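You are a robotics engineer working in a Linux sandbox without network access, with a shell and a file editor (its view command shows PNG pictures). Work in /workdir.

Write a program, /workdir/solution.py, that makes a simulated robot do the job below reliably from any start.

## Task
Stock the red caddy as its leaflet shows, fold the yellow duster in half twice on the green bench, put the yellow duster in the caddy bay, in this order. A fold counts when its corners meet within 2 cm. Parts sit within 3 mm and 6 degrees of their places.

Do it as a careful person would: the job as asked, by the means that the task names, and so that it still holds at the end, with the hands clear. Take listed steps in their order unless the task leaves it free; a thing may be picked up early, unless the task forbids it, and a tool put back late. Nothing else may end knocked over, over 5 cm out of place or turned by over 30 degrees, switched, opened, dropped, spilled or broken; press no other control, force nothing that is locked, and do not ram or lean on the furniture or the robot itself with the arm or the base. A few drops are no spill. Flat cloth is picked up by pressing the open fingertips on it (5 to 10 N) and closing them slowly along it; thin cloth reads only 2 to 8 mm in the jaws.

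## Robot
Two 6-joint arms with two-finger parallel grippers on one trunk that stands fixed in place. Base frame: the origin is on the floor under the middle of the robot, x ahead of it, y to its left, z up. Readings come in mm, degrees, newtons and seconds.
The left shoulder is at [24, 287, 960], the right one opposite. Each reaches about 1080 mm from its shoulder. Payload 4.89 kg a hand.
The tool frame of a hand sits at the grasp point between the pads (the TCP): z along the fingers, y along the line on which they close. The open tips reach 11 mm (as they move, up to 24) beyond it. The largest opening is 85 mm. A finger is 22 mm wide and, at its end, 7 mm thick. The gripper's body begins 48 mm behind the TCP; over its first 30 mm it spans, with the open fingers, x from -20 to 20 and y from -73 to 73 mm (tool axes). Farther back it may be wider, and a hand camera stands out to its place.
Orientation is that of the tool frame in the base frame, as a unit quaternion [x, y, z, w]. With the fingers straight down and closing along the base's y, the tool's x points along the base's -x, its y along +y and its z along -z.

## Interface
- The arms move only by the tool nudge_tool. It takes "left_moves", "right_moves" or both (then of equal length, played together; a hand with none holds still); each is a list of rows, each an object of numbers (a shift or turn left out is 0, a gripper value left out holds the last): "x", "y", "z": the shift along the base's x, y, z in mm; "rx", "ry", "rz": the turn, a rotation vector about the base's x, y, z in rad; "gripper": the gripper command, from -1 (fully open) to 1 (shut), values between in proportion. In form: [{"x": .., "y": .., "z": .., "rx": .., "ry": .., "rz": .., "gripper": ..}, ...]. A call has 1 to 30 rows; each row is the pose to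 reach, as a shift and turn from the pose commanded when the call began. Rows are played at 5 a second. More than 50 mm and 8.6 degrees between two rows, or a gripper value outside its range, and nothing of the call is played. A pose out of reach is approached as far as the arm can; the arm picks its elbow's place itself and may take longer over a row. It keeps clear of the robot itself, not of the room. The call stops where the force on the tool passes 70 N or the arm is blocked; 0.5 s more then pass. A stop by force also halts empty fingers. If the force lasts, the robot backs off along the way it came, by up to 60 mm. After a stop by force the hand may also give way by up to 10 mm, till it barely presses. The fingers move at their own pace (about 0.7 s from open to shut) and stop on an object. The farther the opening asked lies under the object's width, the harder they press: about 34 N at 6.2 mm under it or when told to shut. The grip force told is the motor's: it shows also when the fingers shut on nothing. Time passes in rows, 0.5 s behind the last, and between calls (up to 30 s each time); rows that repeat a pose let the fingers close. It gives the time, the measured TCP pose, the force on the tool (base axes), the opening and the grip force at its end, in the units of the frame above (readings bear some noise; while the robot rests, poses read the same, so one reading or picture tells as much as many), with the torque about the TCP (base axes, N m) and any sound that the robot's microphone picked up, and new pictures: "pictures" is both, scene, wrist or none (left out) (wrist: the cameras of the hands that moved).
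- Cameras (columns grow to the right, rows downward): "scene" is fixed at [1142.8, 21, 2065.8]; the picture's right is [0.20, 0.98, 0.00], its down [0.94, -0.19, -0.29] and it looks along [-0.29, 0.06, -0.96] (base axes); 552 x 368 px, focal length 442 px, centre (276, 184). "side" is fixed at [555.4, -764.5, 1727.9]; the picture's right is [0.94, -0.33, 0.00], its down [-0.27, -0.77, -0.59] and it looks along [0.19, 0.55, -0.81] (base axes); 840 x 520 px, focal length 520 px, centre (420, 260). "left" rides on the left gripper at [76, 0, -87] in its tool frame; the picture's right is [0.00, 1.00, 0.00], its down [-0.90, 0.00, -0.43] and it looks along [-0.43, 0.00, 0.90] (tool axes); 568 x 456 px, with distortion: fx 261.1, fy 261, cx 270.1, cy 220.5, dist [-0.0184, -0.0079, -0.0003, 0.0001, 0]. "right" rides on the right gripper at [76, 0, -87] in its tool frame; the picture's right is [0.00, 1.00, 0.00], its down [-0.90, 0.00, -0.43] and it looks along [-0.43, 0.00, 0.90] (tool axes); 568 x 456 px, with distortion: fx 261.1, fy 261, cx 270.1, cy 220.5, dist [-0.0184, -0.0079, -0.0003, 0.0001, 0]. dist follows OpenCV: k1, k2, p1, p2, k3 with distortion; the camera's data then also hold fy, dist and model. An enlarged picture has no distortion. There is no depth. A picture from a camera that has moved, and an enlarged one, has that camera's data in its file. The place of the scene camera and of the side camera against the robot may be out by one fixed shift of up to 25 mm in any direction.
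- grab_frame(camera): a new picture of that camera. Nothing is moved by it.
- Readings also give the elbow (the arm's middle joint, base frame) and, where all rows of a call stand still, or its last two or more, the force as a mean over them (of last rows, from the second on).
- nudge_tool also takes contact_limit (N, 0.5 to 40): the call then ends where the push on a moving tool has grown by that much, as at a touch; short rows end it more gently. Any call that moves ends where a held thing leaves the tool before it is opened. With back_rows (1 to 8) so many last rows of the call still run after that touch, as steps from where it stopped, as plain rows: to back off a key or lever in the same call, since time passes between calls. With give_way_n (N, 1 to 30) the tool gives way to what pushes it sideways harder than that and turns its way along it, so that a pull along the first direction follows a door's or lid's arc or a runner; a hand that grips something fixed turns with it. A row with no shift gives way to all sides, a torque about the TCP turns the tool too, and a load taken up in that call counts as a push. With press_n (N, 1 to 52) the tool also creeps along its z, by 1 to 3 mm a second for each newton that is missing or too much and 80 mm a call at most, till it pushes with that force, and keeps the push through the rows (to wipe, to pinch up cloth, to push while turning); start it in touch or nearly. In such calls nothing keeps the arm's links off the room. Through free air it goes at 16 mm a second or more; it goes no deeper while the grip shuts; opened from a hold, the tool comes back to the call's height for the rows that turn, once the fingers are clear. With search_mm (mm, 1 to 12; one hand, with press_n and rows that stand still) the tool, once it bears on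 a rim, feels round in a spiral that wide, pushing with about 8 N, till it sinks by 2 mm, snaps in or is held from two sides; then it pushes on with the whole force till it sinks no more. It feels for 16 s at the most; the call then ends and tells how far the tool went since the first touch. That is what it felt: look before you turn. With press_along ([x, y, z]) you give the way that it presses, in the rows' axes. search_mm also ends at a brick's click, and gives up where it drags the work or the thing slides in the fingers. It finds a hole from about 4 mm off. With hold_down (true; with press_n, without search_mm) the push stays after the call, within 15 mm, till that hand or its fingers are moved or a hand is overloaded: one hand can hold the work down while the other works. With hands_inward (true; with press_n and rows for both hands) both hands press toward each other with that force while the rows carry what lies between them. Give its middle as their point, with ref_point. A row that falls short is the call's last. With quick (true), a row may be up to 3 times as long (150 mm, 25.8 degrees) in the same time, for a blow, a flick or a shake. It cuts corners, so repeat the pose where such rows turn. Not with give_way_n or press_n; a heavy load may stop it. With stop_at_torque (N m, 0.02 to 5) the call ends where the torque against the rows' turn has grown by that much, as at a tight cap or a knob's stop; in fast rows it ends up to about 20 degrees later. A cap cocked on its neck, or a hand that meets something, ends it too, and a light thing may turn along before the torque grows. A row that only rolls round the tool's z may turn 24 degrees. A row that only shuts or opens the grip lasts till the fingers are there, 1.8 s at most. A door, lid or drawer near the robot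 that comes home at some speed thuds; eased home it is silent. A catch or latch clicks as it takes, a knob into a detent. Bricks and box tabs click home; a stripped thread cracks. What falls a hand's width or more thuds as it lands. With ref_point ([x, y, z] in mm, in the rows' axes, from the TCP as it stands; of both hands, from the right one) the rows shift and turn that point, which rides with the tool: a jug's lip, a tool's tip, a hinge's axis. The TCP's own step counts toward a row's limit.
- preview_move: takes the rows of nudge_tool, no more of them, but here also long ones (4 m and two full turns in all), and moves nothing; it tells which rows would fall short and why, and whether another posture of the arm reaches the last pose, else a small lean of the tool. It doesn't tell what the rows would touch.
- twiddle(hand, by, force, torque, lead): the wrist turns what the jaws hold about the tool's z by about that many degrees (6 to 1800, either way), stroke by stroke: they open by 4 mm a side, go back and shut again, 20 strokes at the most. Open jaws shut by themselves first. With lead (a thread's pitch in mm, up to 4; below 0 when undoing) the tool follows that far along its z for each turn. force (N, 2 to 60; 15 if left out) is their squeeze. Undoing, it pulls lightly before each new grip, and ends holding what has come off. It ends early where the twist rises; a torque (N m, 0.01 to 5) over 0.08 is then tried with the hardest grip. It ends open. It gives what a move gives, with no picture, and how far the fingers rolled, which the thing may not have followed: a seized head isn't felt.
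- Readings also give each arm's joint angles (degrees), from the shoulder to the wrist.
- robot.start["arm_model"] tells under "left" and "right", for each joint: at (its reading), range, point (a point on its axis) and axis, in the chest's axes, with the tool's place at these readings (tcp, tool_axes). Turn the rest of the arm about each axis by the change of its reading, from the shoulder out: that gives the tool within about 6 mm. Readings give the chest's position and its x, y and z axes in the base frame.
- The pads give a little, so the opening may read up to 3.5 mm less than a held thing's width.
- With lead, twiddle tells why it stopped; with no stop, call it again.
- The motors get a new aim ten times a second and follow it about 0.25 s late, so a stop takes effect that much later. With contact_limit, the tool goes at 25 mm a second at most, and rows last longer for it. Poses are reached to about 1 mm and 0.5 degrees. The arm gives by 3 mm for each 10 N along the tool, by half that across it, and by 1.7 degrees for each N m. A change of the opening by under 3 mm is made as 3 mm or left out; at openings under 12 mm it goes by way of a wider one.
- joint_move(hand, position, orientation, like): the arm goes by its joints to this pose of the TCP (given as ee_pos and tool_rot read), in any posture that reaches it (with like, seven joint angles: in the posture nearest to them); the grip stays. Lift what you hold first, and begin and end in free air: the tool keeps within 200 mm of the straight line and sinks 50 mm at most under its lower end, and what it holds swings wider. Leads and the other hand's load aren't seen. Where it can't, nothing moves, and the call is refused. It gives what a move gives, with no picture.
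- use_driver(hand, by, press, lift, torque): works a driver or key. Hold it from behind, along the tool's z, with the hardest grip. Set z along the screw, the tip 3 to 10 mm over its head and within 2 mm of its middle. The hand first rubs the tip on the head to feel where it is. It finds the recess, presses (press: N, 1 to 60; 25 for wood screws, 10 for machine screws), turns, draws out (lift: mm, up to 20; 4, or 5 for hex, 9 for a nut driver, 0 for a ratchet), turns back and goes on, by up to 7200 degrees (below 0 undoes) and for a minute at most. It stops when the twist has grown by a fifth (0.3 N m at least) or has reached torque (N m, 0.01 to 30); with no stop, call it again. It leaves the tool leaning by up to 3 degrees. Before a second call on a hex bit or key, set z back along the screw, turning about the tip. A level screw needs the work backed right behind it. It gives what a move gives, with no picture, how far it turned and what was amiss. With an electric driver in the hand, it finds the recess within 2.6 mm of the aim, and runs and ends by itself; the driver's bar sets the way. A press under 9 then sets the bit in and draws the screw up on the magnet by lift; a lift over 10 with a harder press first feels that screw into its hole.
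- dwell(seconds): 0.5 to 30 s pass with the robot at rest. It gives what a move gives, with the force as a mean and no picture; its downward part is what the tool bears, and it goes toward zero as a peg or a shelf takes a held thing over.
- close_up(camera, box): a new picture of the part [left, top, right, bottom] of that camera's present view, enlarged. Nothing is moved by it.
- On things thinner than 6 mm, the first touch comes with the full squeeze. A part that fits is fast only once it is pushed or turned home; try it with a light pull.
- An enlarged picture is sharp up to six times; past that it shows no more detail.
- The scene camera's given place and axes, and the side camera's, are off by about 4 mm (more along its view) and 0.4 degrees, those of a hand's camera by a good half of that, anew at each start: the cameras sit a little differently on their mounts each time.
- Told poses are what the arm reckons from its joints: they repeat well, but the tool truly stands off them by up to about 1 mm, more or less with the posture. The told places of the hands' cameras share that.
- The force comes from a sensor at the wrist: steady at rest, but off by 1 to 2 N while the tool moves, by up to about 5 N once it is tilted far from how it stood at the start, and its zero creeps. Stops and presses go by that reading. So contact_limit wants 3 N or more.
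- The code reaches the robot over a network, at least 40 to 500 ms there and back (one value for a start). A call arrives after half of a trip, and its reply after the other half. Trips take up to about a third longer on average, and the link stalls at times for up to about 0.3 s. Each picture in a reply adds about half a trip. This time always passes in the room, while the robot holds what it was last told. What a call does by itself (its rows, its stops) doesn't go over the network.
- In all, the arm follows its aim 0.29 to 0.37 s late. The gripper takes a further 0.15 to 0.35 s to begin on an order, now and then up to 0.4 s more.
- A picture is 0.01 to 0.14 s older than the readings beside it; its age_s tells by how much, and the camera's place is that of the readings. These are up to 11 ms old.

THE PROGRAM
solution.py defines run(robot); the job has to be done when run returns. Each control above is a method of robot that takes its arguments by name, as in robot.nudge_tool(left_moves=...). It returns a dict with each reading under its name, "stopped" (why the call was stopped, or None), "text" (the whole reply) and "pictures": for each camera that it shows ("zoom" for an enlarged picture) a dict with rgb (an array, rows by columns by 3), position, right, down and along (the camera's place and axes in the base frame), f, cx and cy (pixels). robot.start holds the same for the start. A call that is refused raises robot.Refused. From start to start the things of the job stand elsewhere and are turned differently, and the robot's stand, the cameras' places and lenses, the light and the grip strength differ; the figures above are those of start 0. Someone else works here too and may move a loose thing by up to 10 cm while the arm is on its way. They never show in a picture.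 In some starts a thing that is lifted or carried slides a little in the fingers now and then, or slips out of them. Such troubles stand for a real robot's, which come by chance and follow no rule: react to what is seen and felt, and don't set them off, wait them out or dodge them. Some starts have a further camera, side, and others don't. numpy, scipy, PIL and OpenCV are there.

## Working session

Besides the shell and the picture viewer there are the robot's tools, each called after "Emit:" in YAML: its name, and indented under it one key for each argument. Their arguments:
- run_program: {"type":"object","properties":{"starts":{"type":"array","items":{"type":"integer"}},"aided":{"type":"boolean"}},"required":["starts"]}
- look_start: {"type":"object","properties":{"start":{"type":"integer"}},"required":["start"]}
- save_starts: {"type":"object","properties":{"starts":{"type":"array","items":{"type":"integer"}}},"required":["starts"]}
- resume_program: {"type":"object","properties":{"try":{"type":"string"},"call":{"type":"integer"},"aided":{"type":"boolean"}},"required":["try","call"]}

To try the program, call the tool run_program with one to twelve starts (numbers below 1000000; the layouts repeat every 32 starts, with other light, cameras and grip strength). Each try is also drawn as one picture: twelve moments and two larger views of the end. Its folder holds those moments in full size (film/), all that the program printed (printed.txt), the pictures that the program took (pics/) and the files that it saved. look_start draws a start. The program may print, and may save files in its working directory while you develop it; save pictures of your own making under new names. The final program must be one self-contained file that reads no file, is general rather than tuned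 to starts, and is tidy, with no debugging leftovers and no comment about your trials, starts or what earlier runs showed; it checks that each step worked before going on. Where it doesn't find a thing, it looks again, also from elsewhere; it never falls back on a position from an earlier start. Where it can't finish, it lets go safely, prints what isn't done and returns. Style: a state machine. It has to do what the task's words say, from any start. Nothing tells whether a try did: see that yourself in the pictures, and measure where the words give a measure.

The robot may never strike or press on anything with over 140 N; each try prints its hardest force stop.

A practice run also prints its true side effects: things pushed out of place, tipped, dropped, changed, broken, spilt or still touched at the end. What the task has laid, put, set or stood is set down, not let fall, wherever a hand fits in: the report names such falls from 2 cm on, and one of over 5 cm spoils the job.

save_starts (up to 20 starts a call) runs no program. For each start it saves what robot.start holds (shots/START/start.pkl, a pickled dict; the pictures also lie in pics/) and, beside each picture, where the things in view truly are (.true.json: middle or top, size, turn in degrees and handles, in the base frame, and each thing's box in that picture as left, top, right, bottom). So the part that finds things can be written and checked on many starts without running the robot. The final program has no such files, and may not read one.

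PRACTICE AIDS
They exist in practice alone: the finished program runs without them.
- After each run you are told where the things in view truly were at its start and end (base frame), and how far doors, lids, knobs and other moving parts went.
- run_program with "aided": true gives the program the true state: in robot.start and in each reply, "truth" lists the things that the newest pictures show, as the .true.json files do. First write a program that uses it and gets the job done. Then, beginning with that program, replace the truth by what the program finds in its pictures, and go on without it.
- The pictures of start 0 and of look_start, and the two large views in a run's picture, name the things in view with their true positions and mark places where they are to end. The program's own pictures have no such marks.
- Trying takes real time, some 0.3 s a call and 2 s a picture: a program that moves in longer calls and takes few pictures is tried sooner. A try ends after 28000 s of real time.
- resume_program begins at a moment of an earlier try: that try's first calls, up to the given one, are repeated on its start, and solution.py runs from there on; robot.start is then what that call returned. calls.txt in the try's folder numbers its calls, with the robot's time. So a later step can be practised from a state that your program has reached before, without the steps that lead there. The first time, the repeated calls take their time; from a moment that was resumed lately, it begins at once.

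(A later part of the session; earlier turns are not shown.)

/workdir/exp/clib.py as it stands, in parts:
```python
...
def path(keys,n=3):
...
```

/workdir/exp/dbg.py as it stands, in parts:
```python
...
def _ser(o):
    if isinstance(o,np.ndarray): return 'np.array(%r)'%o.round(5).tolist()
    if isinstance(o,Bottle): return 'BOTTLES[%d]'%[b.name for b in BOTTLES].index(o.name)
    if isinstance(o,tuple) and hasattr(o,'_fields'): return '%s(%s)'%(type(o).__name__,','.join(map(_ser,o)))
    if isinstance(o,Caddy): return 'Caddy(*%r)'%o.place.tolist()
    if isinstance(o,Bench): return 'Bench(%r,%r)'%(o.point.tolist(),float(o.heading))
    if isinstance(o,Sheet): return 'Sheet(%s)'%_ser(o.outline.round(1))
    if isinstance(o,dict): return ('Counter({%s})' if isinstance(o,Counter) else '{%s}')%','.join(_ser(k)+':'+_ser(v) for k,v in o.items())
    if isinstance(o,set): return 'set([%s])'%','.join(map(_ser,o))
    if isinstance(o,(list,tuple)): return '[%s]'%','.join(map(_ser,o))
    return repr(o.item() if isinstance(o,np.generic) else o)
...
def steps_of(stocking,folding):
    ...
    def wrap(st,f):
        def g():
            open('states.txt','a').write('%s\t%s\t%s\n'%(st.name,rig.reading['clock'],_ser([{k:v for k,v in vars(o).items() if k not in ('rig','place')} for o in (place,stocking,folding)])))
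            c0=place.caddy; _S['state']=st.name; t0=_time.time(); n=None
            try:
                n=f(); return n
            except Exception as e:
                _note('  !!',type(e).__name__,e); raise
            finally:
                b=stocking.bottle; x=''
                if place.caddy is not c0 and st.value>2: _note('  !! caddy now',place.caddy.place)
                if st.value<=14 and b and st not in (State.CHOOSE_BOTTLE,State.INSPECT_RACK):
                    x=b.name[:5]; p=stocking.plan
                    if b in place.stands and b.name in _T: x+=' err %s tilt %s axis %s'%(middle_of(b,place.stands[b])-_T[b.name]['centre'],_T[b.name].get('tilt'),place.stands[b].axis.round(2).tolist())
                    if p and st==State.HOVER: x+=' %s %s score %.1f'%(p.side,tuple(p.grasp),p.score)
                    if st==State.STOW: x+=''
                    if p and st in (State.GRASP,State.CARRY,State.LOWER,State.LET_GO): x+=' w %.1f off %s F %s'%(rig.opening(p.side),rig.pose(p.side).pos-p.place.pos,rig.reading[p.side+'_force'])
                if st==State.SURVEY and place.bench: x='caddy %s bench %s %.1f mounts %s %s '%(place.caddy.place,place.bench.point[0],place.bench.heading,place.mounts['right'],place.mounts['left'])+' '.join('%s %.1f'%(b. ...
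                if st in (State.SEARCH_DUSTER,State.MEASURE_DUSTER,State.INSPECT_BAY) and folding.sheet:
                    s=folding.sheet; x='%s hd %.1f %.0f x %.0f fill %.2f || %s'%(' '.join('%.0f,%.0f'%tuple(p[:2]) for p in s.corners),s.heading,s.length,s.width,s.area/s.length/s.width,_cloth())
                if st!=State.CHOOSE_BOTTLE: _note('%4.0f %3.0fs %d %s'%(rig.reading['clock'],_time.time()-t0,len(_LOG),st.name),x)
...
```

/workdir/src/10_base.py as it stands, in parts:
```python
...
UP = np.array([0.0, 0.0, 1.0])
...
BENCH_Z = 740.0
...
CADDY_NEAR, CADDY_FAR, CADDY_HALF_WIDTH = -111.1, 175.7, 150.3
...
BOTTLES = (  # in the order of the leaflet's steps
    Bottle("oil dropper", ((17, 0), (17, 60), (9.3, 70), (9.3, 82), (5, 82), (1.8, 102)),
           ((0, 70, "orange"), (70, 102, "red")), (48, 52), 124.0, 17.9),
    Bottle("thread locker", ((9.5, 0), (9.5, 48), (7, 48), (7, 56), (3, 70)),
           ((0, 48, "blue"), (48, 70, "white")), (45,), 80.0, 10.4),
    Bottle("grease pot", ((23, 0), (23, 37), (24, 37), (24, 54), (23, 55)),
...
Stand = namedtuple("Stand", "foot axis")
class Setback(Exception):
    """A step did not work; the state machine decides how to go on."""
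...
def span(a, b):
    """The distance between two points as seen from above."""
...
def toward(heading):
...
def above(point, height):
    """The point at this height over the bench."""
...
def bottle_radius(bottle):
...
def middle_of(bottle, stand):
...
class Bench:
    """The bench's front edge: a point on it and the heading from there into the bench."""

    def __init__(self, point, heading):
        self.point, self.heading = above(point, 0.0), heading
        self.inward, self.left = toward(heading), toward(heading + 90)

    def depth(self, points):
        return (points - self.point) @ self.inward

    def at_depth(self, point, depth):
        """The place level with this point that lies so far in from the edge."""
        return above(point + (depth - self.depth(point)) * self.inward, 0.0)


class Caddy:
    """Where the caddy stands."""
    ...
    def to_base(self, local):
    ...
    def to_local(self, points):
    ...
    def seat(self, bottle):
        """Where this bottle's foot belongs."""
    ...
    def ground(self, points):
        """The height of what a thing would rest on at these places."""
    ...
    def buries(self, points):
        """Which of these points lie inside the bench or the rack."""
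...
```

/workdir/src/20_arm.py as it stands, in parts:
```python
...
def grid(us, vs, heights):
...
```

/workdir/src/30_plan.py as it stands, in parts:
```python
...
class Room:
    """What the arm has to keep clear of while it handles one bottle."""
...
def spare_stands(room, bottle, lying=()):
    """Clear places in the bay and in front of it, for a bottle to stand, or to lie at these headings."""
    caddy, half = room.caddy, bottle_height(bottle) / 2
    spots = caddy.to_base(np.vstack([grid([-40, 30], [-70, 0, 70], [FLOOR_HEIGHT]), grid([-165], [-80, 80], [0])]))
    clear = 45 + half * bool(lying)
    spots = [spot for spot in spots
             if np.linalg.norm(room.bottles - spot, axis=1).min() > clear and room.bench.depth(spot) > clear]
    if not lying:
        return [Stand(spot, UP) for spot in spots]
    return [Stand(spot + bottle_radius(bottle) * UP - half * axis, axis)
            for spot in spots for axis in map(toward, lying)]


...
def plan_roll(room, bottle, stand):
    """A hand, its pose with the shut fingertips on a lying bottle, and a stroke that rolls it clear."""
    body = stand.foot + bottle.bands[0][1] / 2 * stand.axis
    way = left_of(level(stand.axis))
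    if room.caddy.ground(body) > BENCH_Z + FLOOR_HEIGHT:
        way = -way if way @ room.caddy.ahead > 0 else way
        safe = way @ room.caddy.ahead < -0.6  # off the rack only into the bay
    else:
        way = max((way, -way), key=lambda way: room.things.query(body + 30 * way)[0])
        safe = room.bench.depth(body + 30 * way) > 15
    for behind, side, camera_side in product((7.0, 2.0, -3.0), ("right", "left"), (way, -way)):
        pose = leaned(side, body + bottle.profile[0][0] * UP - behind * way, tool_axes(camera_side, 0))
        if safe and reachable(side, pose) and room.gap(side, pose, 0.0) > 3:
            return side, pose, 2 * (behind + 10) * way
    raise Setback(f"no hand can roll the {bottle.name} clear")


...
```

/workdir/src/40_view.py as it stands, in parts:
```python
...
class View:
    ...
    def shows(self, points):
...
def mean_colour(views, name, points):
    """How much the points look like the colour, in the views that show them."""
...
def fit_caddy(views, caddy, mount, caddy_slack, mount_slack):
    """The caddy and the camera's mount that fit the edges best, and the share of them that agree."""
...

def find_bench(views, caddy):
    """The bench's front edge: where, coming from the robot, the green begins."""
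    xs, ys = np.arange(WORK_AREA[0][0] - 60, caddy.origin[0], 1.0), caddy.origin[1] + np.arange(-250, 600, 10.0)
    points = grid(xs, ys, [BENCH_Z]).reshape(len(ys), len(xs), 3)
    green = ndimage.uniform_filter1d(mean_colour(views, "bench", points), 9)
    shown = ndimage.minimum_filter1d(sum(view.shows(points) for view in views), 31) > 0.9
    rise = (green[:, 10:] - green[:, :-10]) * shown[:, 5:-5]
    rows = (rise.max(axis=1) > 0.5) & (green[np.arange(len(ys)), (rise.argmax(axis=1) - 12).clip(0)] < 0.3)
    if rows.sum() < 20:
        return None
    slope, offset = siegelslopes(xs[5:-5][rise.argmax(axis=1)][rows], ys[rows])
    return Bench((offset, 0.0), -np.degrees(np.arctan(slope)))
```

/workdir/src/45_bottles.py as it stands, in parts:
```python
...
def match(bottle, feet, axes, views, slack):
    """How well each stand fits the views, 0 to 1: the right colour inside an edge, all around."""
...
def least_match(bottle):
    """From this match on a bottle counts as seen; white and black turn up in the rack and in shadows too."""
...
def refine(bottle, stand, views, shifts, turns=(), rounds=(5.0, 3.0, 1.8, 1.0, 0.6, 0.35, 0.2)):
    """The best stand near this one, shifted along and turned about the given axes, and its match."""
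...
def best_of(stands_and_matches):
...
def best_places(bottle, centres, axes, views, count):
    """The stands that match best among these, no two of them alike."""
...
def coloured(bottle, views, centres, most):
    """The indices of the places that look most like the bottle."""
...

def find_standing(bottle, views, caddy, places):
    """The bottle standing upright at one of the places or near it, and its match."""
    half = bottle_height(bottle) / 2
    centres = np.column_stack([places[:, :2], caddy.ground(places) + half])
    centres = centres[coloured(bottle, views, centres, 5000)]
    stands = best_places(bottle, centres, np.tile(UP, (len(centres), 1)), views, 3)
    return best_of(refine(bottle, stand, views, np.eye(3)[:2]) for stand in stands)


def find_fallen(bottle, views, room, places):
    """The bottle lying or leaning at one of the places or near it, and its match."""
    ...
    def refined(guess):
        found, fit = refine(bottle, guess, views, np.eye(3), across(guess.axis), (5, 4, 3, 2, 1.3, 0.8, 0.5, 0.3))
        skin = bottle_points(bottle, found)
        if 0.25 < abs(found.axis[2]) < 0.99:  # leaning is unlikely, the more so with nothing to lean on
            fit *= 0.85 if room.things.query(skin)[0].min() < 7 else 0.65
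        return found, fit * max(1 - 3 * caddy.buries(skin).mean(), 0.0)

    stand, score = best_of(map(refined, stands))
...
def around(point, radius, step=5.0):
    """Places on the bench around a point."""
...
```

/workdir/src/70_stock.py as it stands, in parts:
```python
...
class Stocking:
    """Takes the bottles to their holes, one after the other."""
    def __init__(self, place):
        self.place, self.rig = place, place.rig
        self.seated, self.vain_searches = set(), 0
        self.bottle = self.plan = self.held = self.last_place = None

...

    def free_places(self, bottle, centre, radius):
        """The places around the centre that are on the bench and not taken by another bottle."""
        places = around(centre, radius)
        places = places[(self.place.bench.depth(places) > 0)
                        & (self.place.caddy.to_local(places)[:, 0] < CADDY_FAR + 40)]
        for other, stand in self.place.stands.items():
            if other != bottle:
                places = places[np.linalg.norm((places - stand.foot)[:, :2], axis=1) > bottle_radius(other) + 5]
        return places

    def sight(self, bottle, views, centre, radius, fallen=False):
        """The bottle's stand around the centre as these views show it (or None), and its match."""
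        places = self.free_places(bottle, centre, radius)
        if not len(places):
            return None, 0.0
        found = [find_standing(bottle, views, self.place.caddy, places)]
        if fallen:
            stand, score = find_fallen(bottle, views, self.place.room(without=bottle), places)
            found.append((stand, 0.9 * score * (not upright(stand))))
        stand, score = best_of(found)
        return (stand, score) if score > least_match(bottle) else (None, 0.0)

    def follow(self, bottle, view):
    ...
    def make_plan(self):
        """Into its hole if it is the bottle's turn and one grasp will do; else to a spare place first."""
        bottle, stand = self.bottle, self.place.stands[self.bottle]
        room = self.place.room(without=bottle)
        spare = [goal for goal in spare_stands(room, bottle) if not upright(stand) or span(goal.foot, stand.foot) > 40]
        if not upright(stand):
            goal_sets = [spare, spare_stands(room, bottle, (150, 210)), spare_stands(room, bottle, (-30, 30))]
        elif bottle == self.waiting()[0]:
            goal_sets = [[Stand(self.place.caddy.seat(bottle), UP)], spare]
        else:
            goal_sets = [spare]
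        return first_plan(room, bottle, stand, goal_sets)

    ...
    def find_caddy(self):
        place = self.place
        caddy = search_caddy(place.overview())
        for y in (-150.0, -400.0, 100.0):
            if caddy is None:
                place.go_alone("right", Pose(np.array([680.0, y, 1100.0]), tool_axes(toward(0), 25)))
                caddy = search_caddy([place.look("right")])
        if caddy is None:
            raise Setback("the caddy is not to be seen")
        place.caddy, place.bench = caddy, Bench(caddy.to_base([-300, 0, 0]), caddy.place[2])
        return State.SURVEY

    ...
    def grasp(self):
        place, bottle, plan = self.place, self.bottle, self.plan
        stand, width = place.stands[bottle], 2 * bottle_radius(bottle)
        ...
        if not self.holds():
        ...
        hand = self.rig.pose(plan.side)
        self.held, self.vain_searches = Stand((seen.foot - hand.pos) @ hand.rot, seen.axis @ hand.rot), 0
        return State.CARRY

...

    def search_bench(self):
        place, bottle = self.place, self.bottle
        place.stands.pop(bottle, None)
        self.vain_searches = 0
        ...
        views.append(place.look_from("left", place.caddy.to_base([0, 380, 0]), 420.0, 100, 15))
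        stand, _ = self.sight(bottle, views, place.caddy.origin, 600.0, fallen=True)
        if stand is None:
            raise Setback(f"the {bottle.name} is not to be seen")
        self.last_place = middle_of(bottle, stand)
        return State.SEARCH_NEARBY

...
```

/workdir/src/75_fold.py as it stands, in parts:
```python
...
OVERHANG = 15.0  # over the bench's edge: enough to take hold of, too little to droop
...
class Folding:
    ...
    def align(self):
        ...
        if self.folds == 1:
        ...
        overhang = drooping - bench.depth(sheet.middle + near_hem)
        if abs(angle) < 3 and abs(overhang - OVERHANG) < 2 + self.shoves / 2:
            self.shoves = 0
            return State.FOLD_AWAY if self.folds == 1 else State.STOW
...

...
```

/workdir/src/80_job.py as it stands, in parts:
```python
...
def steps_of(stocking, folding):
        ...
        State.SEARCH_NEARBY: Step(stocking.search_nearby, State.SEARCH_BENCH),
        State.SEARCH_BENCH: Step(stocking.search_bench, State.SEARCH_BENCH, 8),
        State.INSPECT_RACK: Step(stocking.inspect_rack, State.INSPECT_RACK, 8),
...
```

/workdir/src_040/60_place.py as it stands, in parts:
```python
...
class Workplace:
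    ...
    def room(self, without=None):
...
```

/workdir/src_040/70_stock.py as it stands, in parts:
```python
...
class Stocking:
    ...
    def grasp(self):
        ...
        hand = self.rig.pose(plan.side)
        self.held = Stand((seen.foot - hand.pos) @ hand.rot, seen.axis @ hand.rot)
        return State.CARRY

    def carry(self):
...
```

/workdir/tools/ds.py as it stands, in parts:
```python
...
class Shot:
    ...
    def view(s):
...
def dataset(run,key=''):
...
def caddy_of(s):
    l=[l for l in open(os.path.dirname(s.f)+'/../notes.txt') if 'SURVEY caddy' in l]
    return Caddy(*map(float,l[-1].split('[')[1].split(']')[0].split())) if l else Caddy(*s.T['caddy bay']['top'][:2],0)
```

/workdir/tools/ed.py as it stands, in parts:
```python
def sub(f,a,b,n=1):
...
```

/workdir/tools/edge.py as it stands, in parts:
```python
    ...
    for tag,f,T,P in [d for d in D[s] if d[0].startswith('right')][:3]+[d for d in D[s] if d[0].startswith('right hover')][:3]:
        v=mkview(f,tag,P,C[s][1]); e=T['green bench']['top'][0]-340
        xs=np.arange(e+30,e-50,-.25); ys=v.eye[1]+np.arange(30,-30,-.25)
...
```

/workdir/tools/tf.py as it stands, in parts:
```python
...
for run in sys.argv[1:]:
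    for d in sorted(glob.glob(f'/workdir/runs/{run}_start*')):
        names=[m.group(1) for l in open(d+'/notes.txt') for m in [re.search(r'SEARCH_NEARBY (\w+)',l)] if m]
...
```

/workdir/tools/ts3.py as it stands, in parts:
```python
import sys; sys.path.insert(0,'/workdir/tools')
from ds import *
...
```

View /tmp/m.png

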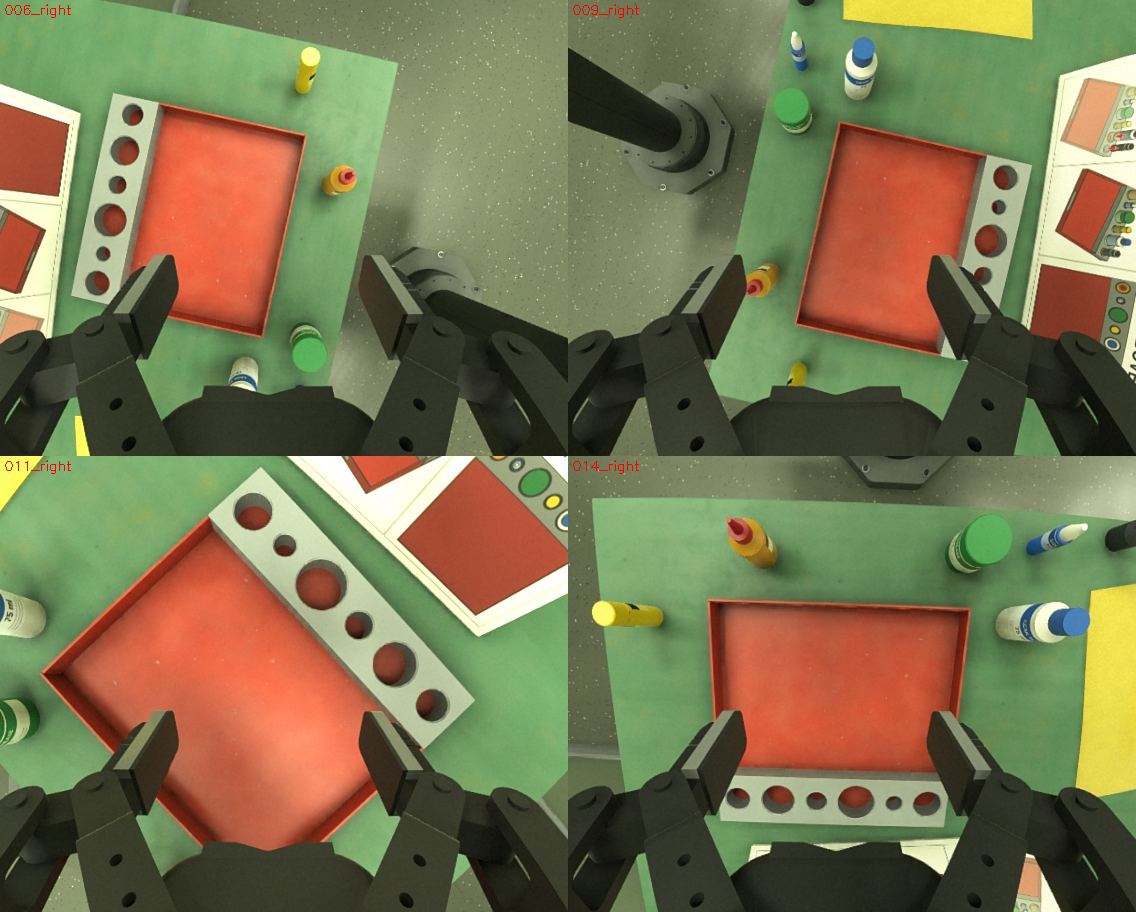

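```bash
cd /workdir; cat tools/ed.py; cat > /tmp/e.py <<'EOF'
import sys; sys.path.insert(0,'/workdir/tools')
from ed import sub
sub('src/10_base.py','''    """The bench's front edge: a point on it and the heading from there into the bench."""

    def __init__(self, point, heading):
        self.point, self.heading = above(point, 0.0), heading
        self.inward, self.left = toward(heading), toward(heading + 90)

    def depth(self, points):
        return (points - self.point) @ self.inward
''','''    """The bench: its front right corner and the heading from its front edge inward."""

    def __init__(self, corner, heading):
        self.corner, self.heading = above(corner, 0.0), heading
        self.inward, self.left = toward(heading), toward(heading + 90)

    def depth(self, points):
        return (points - self.corner) @ self.inward

    def inset(self, points):
        """How far these places lie inside the front edge and the right end."""
        return np.minimum(self.depth(points), (points - self.corner) @ self.left)
''')
s=open('/workdir/src/40_view.py').read()
i=s.index('def find_bench')
s=s[:i]+'''def green_begins(views, starts, inward, length):
    """On lines that run inward from the starts, the points where the bench's green is seen to begin."""
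    points = starts[:, None] + np.arange(length)[:, None] * inward
    green = ndimage.uniform_filter1d(mean_colour(views, "bench", points), 9)
    shown = ndimage.minimum_filter1d(sum(view.shows(points) for view in views), 31) > 0.9
    rise = (green[:, 10:] - green[:, :-10]) * shown[:, 5:-5]
    lines, steepest = np.arange(len(starts)), rise.argmax(axis=1)
    clear = (rise.max(axis=1) > 0.5) & (green[lines, (steepest - 12).clip(0)] < 0.3)
    return points[lines, steepest + 5][clear]


def find_bench(views, caddy):
    """The bench, from its front edge and, if that is in view, its right end."""
    x, y, _ = caddy.origin
    front = green_begins(views, grid([x - 400], y + np.arange(-250, 600, 10.0), [BENCH_Z]), toward(0), 400)
    end = green_begins(views, grid(x + np.arange(-200, 200, 10.0), [y - 600], [BENCH_Z]), toward(90), 440)
    if len(front) < 20:
        return None
    slope, offset = siegelslopes(front[:, 0], front[:, 1])
    end_y = np.median(end[:, 1]) if len(end) > 15 else y - 600
    return Bench((offset + slope * end_y, end_y), -np.degrees(np.arctan(slope)))
'''
open('/workdir/src/40_view.py','w').write(s)
sub('src/30_plan.py','room.bench.depth(spot) > clear','room.bench.inset(spot) > clear')
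sub('src/30_plan.py','room.bench.depth(body + 30 * way) > 15','room.bench.inset(body + 30 * way) > 15')
sub('src/70_stock.py','Bench(caddy.to_base([-300, 0, 0]), caddy.place[2])','Bench(caddy.to_base([-300, -600, 0]), caddy.place[2])')
sub('src/70_stock.py','''        places = places[(self.place.bench.depth(places) > 0)
                        & (self.place.caddy.to_local(places)[:, 0] < CADDY_FAR + 40)]
''','''        places = places[(self.place.bench.inset(places) > 0)
                        & (self.place.caddy.to_local(places)[:, 0] < CADDY_FAR + 40)]
''')
EOF
python3 /tmp/e.py; sed -i 's/place.bench.point\[0\]/place.bench.corner[:2]/; s/o.point.tolist()/o.corner.tolist()/' exp/dbg.py; grep -n "\.point\b" src/*.py tools/*.py exp/*.py; cat tools/S.py; cat tools/ts3.py
```

```text
def sub(f,a,b,n=1):
    p='/workdir/src/'+f; s=open(p).read(); assert s.count(a)>=1,(f,a)
    if n==1: assert s.count(a)==1,(f,a,s.count(a))
    open(p,'w').write(s.replace(a,b))
src/10_base.py:153:        self.point, self.heading = above(point, 0.0), heading
src/10_base.py:157:        return (points - self.point) @ self.inward
tools/pl.py:6:    V=[mkview(f,tag,P,cal[s][1]) for tag,f,T,P in D[s][:3]]; b=find_bench(V,Caddy(*cal[s][0])); print(s,b.point[0].round(1),round(b.heading,2),end=' | ')
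import glob
exec(''.join(open(f).read() for f in sorted(glob.glob('/workdir/src/[1-8]*.py'))))
import sys; sys.path.insert(0,'/workdir/tools')
from ds import *
shots=list(dataset('038_start48','SEARCH_NEARBY')); g=[shots[i:i+3] for i in range(0,len(shots),3)][-1]
b=BOTTLES[5]; cad=caddy_of(g[0]); ims=[]
for s in g:
    v=s.view(); im=cv2.imread(s.f); print(seat_match(b,[v],cad))
    for p in v.project(bottle_points(b,Stand(cad.seat(b),UP),10,8)): cv2.circle(im,tuple(np.int32(p.clip(-999,999))),1,(0,255,255),-1)
    ims.append(im)
cv2.imwrite('/tmp/a.png',cv2.resize(np.hstack(ims),None,fx=0.75,fy=0.75)); print(g[0].T[b.name])Traceback (most recent call last):
  File "/tmp/e.py", line 3, in <module>
    sub('src/10_base.py','''    """The bench's front edge: a point on it and the heading from there into the bench."""
    ~~~^^^^^^^^^^^^^^^^^^^^^^^^^^^^^^^^^^^^^^^^^^^^^^^^^^^^^^^^^^^^^^^^^^^^^^^^^^^^^^^^^^^^^^^^^^^^^^^^^^^^^^^^^^^^^^^
    
    
    ...<17 lines>...
            return np.minimum(self.depth(points), (points - self.corner) @ self.left)
            ^^^^^^^^^^^^^^^^^^^^^^^^^^^^^^^^^^^^^^^^^^^^^^^^^^^^^^^^^^^^^^^^^^^^^^^^^
    ''')
    ^^^^
  File "/workdir/tools/ed.py", line 2, in sub
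    p='/workdir/src/'+f; s=open(p).read(); assert s.count(a)>=1,(f,a)
                           ~~~~^^^
FileNotFoundError: [Errno 2] No such file or directory: '/workdir/src/src/10_base.py'
```

```bash
cd /workdir; sed -i "s#sub('src/#sub('#" /tmp/e.py; python3 /tmp/e.py; cat > tools/tb.py <<'EOF'
"""bench + survey sighting on all runs' SURVEY views"""
import sys; sys.path.insert(0,'/workdir/tools')
from ds import *
from multiprocessing import Pool
jobs=[]
for run in sys.argv[1:]:
    for d in sorted(glob.glob(f'/workdir/runs/{run}_start*')):
        sh=list(dataset(d.split('/')[-1],'right SURVEY'))[:4]
        if len(sh)==4: jobs.append((d.split('/')[-1],sh))
def job(j):
    d,sh=j; V=[s.view() for s in sh]; T=sh[0].T; bay=T['caddy bay']
    cad,mount,share=fit_caddy(V,Caddy(*bay['top'][:2],bay['yaw']+90),np.zeros(6),20.,2.5)
    bench=find_bench(V,cad); top=T['green bench']['top']
    o='%s corner err %s hd %.1f'%(d,(bench.corner-[top[0]-350,top[1]-600,740])[:2].round(1),bench.heading)
    class P: pass
    pl=P(); pl.caddy,pl.bench,pl.stands,pl.rig=cad,bench,{},None; S=Stocking(pl)
    for b in sorted(BOTTLES,key=lambda b:-bottle_radius(b)):
        st,sc=S.sight(b,V,cad.origin,450.)
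        if st: pl.stands[b]=st
        e=span(st.foot,T[b.name]['centre']) if st else -1
        if not 0<=e<3: o+=' %s err %.0f sc %.2f'%(b.name[:5],e,sc)
    # ghost: best black away from the true one
    b=BOTTLES[5]; places=S.free_places(b,cad.origin,600.); places=places[np.linalg.norm((places-T[b.name]['centre'])[:,:2],axis=1)>70]
    g,sc=find_standing(b,V,cad,places); f,sf=find_fallen(b,V,Room(cad,bench,{k:v for k,v in pl.stands.items() if k!=b}),places)
    return o+' | ghost %.2f %s lying %.2f %s'%(sc,cad.to_local(g.foot)[:2].round(),sf,cad.to_local(middle_of(b,f))[:2].round())
with Pool(2) as p:
    for r in p.imap(job,jobs): print(r,flush=True)
EOF
time python3 tools/tb.py 046 045 044 038
```

```text
046_start37 corner err [1.4 0.7] hd -0.0 | ghost 0.13 [ 111. -110.] lying 0.26 [ 121. -121.]
046_start41 corner err [1.5 1.2] hd -0.1 | ghost 0.16 [ 138. -122.] lying 0.27 [ 121. -122.]
046_start45 corner err [1.4 1.2] hd -0.0 | ghost 0.13 [109. -84.] lying 0.25 [121. 122.]
046_start48 corner err [-1.1 -0.3] hd -0.0 leak  err 3 sc 0.53 | ghost 0.18 [ 111. -109.] lying 0.26 [122. 124.]
046_start49 corner err [1.1 0.6] hd -0.0 | ghost 0.21 [-239.  -37.] lying 0.28 [ 128. -110.]
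046_start51 corner err [ 1.5 -1.4] hd -0.0 | ghost 0.16 [ 137. -123.] lying 0.23 [121. 121.]
046_start66 corner err [1.5 0.2] hd -0.0 | ghost 0.20 [ 137. -122.] lying 0.25 [ 131. -118.]
046_start68 corner err [2.3 0.9] hd -0.0 | ghost 0.19 [ 111. -132.] lying 0.24 [122. 123.]
045_start19 corner err [0.9 1.3] hd -0.0 | ghost 0.16 [ 111. -133.] lying 0.25 [128. -69.]
045_start20 corner err [ 0.3 -0.6] hd -0.0 | ghost 0.16 [ 111. -133.] lying 0.39 [  92. -306.]
045_start21 corner err [1.7 0.9] hd -0.0 | ghost 0.13 [ 111. -132.] lying 0.26 [122. 123.]
045_start3 corner err [0.7 0.8] hd -0.0 | ghost 0.16 [140. -22.] lying 0.25 [ 121. -122.]
045_start34 corner err [1.4 0.3] hd 0.0 | ghost 0.32 [-122. -311.] lying 0.23 [ 121. -116.]
045_start36 corner err [1.9 2.5] hd -0.0 | ghost 0.17 [ 138. -123.] lying 0.24 [132. -70.]
045_start40 corner err [0.4 1.8] hd 0.0 greas err 3 sc 0.42 | ghost 0.17 [140. -22.] lying 0.26 [122. 124.]
045_start6 corner err [0.1 0.5] hd 0.0 | ghost 0.14 [110. -82.] lying 0.26 [122. 123.]
044_start15 corner err [ 0.7 -1.1] hd -0.0 | ghost 0.17 [ 137. -122.] lying 0.25 [ 120. -121.]
044_start16 corner err [1.  0.7] hd -0.0 | ghost 0.16 [ 137. -123.] lying 0.27 [121. 122.]
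044_start17 corner err [1.6 1.4] hd -0.0 | ghost 0.20 [-239.  -33.] lying 0.24 [122. 122.]
044_start18 corner err [ 0.6 -0. ] hd -0.0 | ghost 0.18 [140. -22.] lying 0.37 [  83. -306.]
044_start19 corner err [0.9 1.2] hd 0.0 | ghost 0.16 [ 111. -132.] lying 0.22 [123. 124.]
044_start20 corner err [ 0.3 -0.6] hd -0.0 | ghost 0.15 [140. -22.] lying 0.36 [  64. -306.]
044_start5 corner err [-0.6 -0.2] hd -0.0 leak  err 3 sc 0.51 | ghost 0.20 [ 136. -123.] lying 0.43 [ 118. -297.]
044_start9 corner err [0.  1.1] hd -0.1 | ghost 0.18 [140. -22.] lying 0.27 [ 121. -123.]
038_start32 corner err [2.6 1.5] hd -0.0 | ghost 0.13 [ 112. -134.] lying 0.26 [ 121. -123.]
038_start33 corner err [ 2.2 -1. ] hd -0.0 | ghost 0.16 [140. -22.] lying 0.31 [  73. -306.]
038_start37 corner err [1.4 0.6] hd -0.0 | ghost 0.14 [ 110. -110.] lying 0.26 [ 121. -122.]
038_start38 corner err [ 0.3 -0.5] hd -0.0 | ghost 0.15 [ 137. -122.] lying 0.30 [ -83. -306.]
038_start41 corner err [1.9 1.2] hd -0.0 | ghost 0.16 [ 138. -122.] lying 0.27 [120. 122.]
038_start43 corner err [ 1.  -0.6] hd -0.0 | ghost 0.16 [140. -22.] lying 0.30 [-153. -305.]
038_start48 corner err [-2.2 -0.2] hd 0.0 leak  err 4 sc 0.51 | ghost 0.15 [ 111. -108.] lying 0.26 [ 127. -116.]
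038_start50 corner err [-0.7  1.8] hd 0.0 | ghost 0.16 [140. -22.] lying 0.26 [ 121. -121.]
038_start52 corner err [ 0.3 -0.8] hd -0.1 | ghost 0.16 [139. -22.] lying 0.26 [ 121. -121.]
038_start53 corner err [ 0.5 -0.3] hd -0.0 | ghost 0.16 [140. -22.] lying 0.40 [  74. -306.]
real	3m2.196s
user	5m45.741s
sys	0m1.107s
```

```bash
cd /workdir; cat > /tmp/e.py <<'EOF'
import sys; sys.path.insert(0,'/workdir/tools')
from ed import sub
sub('70_stock.py','''        self.seated, self.vain_searches = set(), 0
''','''        self.seated = set()
        self.vain_searches, self.tried_spots = 0, []  # since a bottle was last taken
''')
sub('70_stock.py','''    def free_places(self, bottle, centre, radius):
        """The places around the centre that are on the bench and not taken by another bottle."""
        places = around(centre, radius)
        places = places[(self.place.bench.inset(places) > 0)
                        & (self.place.caddy.to_local(places)[:, 0] < CADDY_FAR + 40)]
        for other, stand in self.place.stands.items():
            if other != bottle:
                places = places[np.linalg.norm((places - stand.foot)[:, :2], axis=1) > bottle_radius(other) + 5]
        return places

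    def sight(self, bottle, views, centre, radius, fallen=False):
        """The bottle's stand around the centre as these views show it (or None), and its match."""
        places = self.free_places(bottle, centre, radius)
''','''    def free_places(self, bottle, centre, radius, ruled_out):
        """The places around the centre that are on the bench, not ruled out and not taken by another bottle."""
        places = around(centre, radius)
        places = places[(self.place.bench.inset(places) > 3)
                        & (self.place.caddy.to_local(places)[:, 0] < CADDY_FAR + 40)]
        taken = [(stand.foot, bottle_radius(other) + 5) for other, stand in self.place.stands.items() if other != bottle]
        for spot, size in taken + [(spot, 100.0) for spot in ruled_out]:
            places = places[np.linalg.norm((places - spot)[:, :2], axis=1) > size]
        return places

    def sight(self, bottle, views, centre, radius, fallen=False, ruled_out=()):
        """The bottle's stand around the centre as these views show it (or None), and its match."""
        places = self.free_places(bottle, centre, radius, ruled_out)
''')
sub('70_stock.py','''        stand, score = best_of(found)
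        return (stand, score) if score > least_match(bottle) else (None, 0.0)
''','''        stand, score = best_of((stand, score * (self.place.bench.inset(middle_of(bottle, stand)) > 0))
                               for stand, score in found)
        return (stand, score) if score > least_match(bottle) else (None, 0.0)
''')
sub('70_stock.py','''        self.held, self.vain_searches = Stand((seen.foot - hand.pos) @ hand.rot, seen.axis @ hand.rot), 0
''','''        self.held = Stand((seen.foot - hand.pos) @ hand.rot, seen.axis @ hand.rot)
        self.vain_searches, self.tried_spots = 0, []
''')
sub('70_stock.py','''        stand, _ = self.sight(bottle, views, place.caddy.origin, 600.0, fallen=True)
        if stand is None:
            raise Setback(f"the {bottle.name} is not to be seen")
        self.last_place = middle_of(bottle, stand)
''','''        stand, _ = self.sight(bottle, views, place.caddy.origin, 600.0, fallen=True, ruled_out=self.tried_spots)
        if stand is None:
            self.tried_spots = []
            raise Setback(f"the {bottle.name} is not to be seen")
        self.last_place = middle_of(bottle, stand)
        self.tried_spots.append(self.last_place)
''')
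sub('70_stock.py','''    def search_bench(self):
''','''    def search_bench(self):
        """Look over the whole bench for the likeliest spot that has not been tried yet."""
''')
sub('45_bottles.py','''        return found, fit * max(1 - 3 * caddy.buries(skin).mean(), 0.0)
''','''        on_bench = room.bench.inset(middle_of(bottle, found)) > 0
        return found, fit * on_bench * max(1 - 3 * caddy.buries(skin).mean(), 0.0)
''')
sub('80_job.py','State.SEARCH_BENCH, 8)','State.SEARCH_BENCH, 12)')
EOF
python3 /tmp/e.py; awk 'length>120' src/*.py; cat > /tmp/t.py <<'EOF'
import sys; sys.path.insert(0,'/workdir/tools')
from ds import *
sh=list(dataset('046_start45','right SURVEY'))[:4]; V=[s.view() for s in sh]; T=sh[0].T; bay=T['caddy bay']
cad,mount,share=fit_caddy(V,Caddy(*bay['top'][:2],bay['yaw']+90),np.zeros(6),20.,2.5); bench=find_bench(V,cad)
class P(Workplace):
    def __init__(s): pass
pl=P(); pl.caddy,pl.bench,pl.rig=cad,bench,None; pl.stands={b:Stand(cad.seat(b),UP) for b in BOTTLES[:5]}; S=Stocking(pl)
sh=list(dataset('046_start45','SEARCH_BENCH'))
for k in range(0,15,5):
    V=[s.view() for s in sh[k:k+5]]; st,sc=S.sight(BOTTLES[5],V,cad.origin,600.,fallen=True); print(st and middle_of(BOTTLES[5],st),sc,sh[k+4].T['graphite puffer']['centre'])
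EOF
python3 /tmp/t.py
```

```text
        taken = [(stand.foot, bottle_radius(other) + 5) for other, stand in self.place.stands.items() if other != bottle]
[621.3  143.75 778.  ] 0.5162956863521604 [621.0, 144.0, 778.0]
[813.06 196.31 754.5 ] 0.4421195380052649 [813.0, 196.0, 755.0]
[813.18 196.35 754.5 ] 0.4351137653013011 [813.0, 196.0, 755.0]
```

```bash
cd /workdir; cat > /tmp/e.py <<'EOF'
import sys; sys.path.insert(0,'/workdir/tools')
from ed import sub
sub('70_stock.py','''        taken = [(stand.foot, bottle_radius(other) + 5) for other, stand in self.place.stands.items() if other != bottle]
''','''        taken = [(stand.foot, bottle_radius(other) + 5)
                 for other, stand in self.place.stands.items() if other != bottle]
''')
sub('70_stock.py','''        stand, score = best_of((stand, score * (self.place.bench.inset(middle_of(bottle, stand)) > 0))
                               for stand, score in found)
''','''        stand, score = best_of(found)
''')
sub('70_stock.py','''        found = [find_standing(bottle, views, self.place.caddy, places)]
        if fallen:
            stand, score = find_fallen(bottle, views, self.place.room(without=bottle), places)
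''','''        room = self.place.room(without=bottle)
        found = [find_standing(bottle, views, room, places)]
        if fallen:
            stand, score = find_fallen(bottle, views, room, places)
''')
sub('45_bottles.py','''def find_standing(bottle, views, caddy, places):''','''def find_standing(bottle, views, room, places):''')
sub('45_bottles.py','''caddy.ground(places) + half])
    centres = centres[coloured(bottle, views, centres, 5000)]
    stands = best_places(bottle, centres, np.tile(UP, (len(centres), 1)), views, 3)
    return best_of(refine(bottle, stand, views, np.eye(3)[:2]) for stand in stands)
''','''room.caddy.ground(places) + half])
    centres = centres[coloured(bottle, views, centres, 5000)]
    stands = best_places(bottle, centres, np.tile(UP, (len(centres), 1)), views, 3)
    found = [refine(bottle, stand, views, np.eye(3)[:2]) for stand in stands]
    return best_of((stand, fit * (room.bench.inset(stand.foot) > 0)) for stand, fit in found)
''')
EOF
python3 /tmp/e.py; awk 'length>120' src/*.py; python3 /tmp/t.py; grep -n "find_standing" src/*.py exp/*.py; grep -n -A14 "FOLD_SIDEWAYS" runs/046_start66/notes.txt | cut -c1-220
```

```text
[621.3  143.75 778.  ] 0.5162956863521604 [621.0, 144.0, 778.0]
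[813.06 196.31 754.5 ] 0.4421195380052649 [813.0, 196.0, 755.0]
[813.18 196.35 754.5 ] 0.4351137653013011 [813.0, 196.0, 755.0]
src/45_bottles.py:109:def find_standing(bottle, views, room, places):
src/70_stock.py:69:        found = [find_standing(bottle, views, room, places)]
42: 360  78s 37 FOLD_SIDEWAYS 
43- 370   9s 38 MEASURE_DUSTER 669,199 681,57 980,91 960,234 hd 6.6 297 x 143 fill 1.05 || 960,229,3 671,193,8 665,201,2 959,235,1 top 19 | 6 12 | 291 296 296 291
44- 383  18s 38 ALIGN 
45- 386   4s 39 MEASURE_DUSTER 629,201 637,56 940,89 922,229 hd 5.8 299 x 143 fill 1.04 || 922,226,3 631,194,7 626,202,2 921,231,1 top 18 | 5 11 | 293 296 297 292
46- 398  14s 39 ALIGN 
47- 401   3s 40 MEASURE_DUSTER 630,201 638,57 940,89 922,230 hd 5.6 298 x 143 fill 1.04 || 922,226,3 631,194,7 626,203,1 921,231,1 top 18 | 5 12 | 293 296 297 292
48- 413  15s 40 ALIGN 
49- 416   3s 41 MEASURE_DUSTER 632,206 632,61 934,80 921,221 hd 3.1 296 x 143 fill 1.05 || 920,219,3 633,198,5 629,207,1 919,223,1 top 16 | 5 11 | 288 290 291 287
50- 428  11s 41 ALIGN 
51- 432   3s 42 MEASURE_DUSTER 631,205 631,60 933,76 920,219 hd 2.7 296 x 144 fill 1.04 || 920,217,3 634,198,5 629,207,1 919,221,1 top 16 | 5 11 | 287 290 291 286
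52- 432   0s 42 ALIGN 
53-    faces [2.9, 2.4]
54-    corner [816.9 215.2] guess [815.2 219.5] err [ 1.9 -0.8] 815,217,2 638,206,163 637,207,164 815,216,1 top 166 | 1 2 | 240 242 241 240 [2.4, 2.4]
55-    corner [821.2 215.5] guess [816.9 215.2] err [1.2 1.5] 820,216,2 758,220,79 757,221,81 820,214,1 top 83 | 2 2 | 99 102 101 100 [2.4, 2.4]
56- 468  77s 44 FOLD_AWAY 
```

```bash
cd /workdir; cat > /tmp/e.py <<'EOF'
import sys; sys.path.insert(0,'/workdir/tools')
from ed import sub
sub('75_fold.py','''        if abs(angle) < 3 and abs(overhang - OVERHANG) < 2 + self.shoves / 2:
''','''        leeway = self.shoves / 2
        if abs(angle) < 3 + leeway and abs(overhang - OVERHANG) < 2 + leeway:
''')
EOF
python3 /tmp/e.py; ./mk exp/dbg.py
```

```text
(no output)
```

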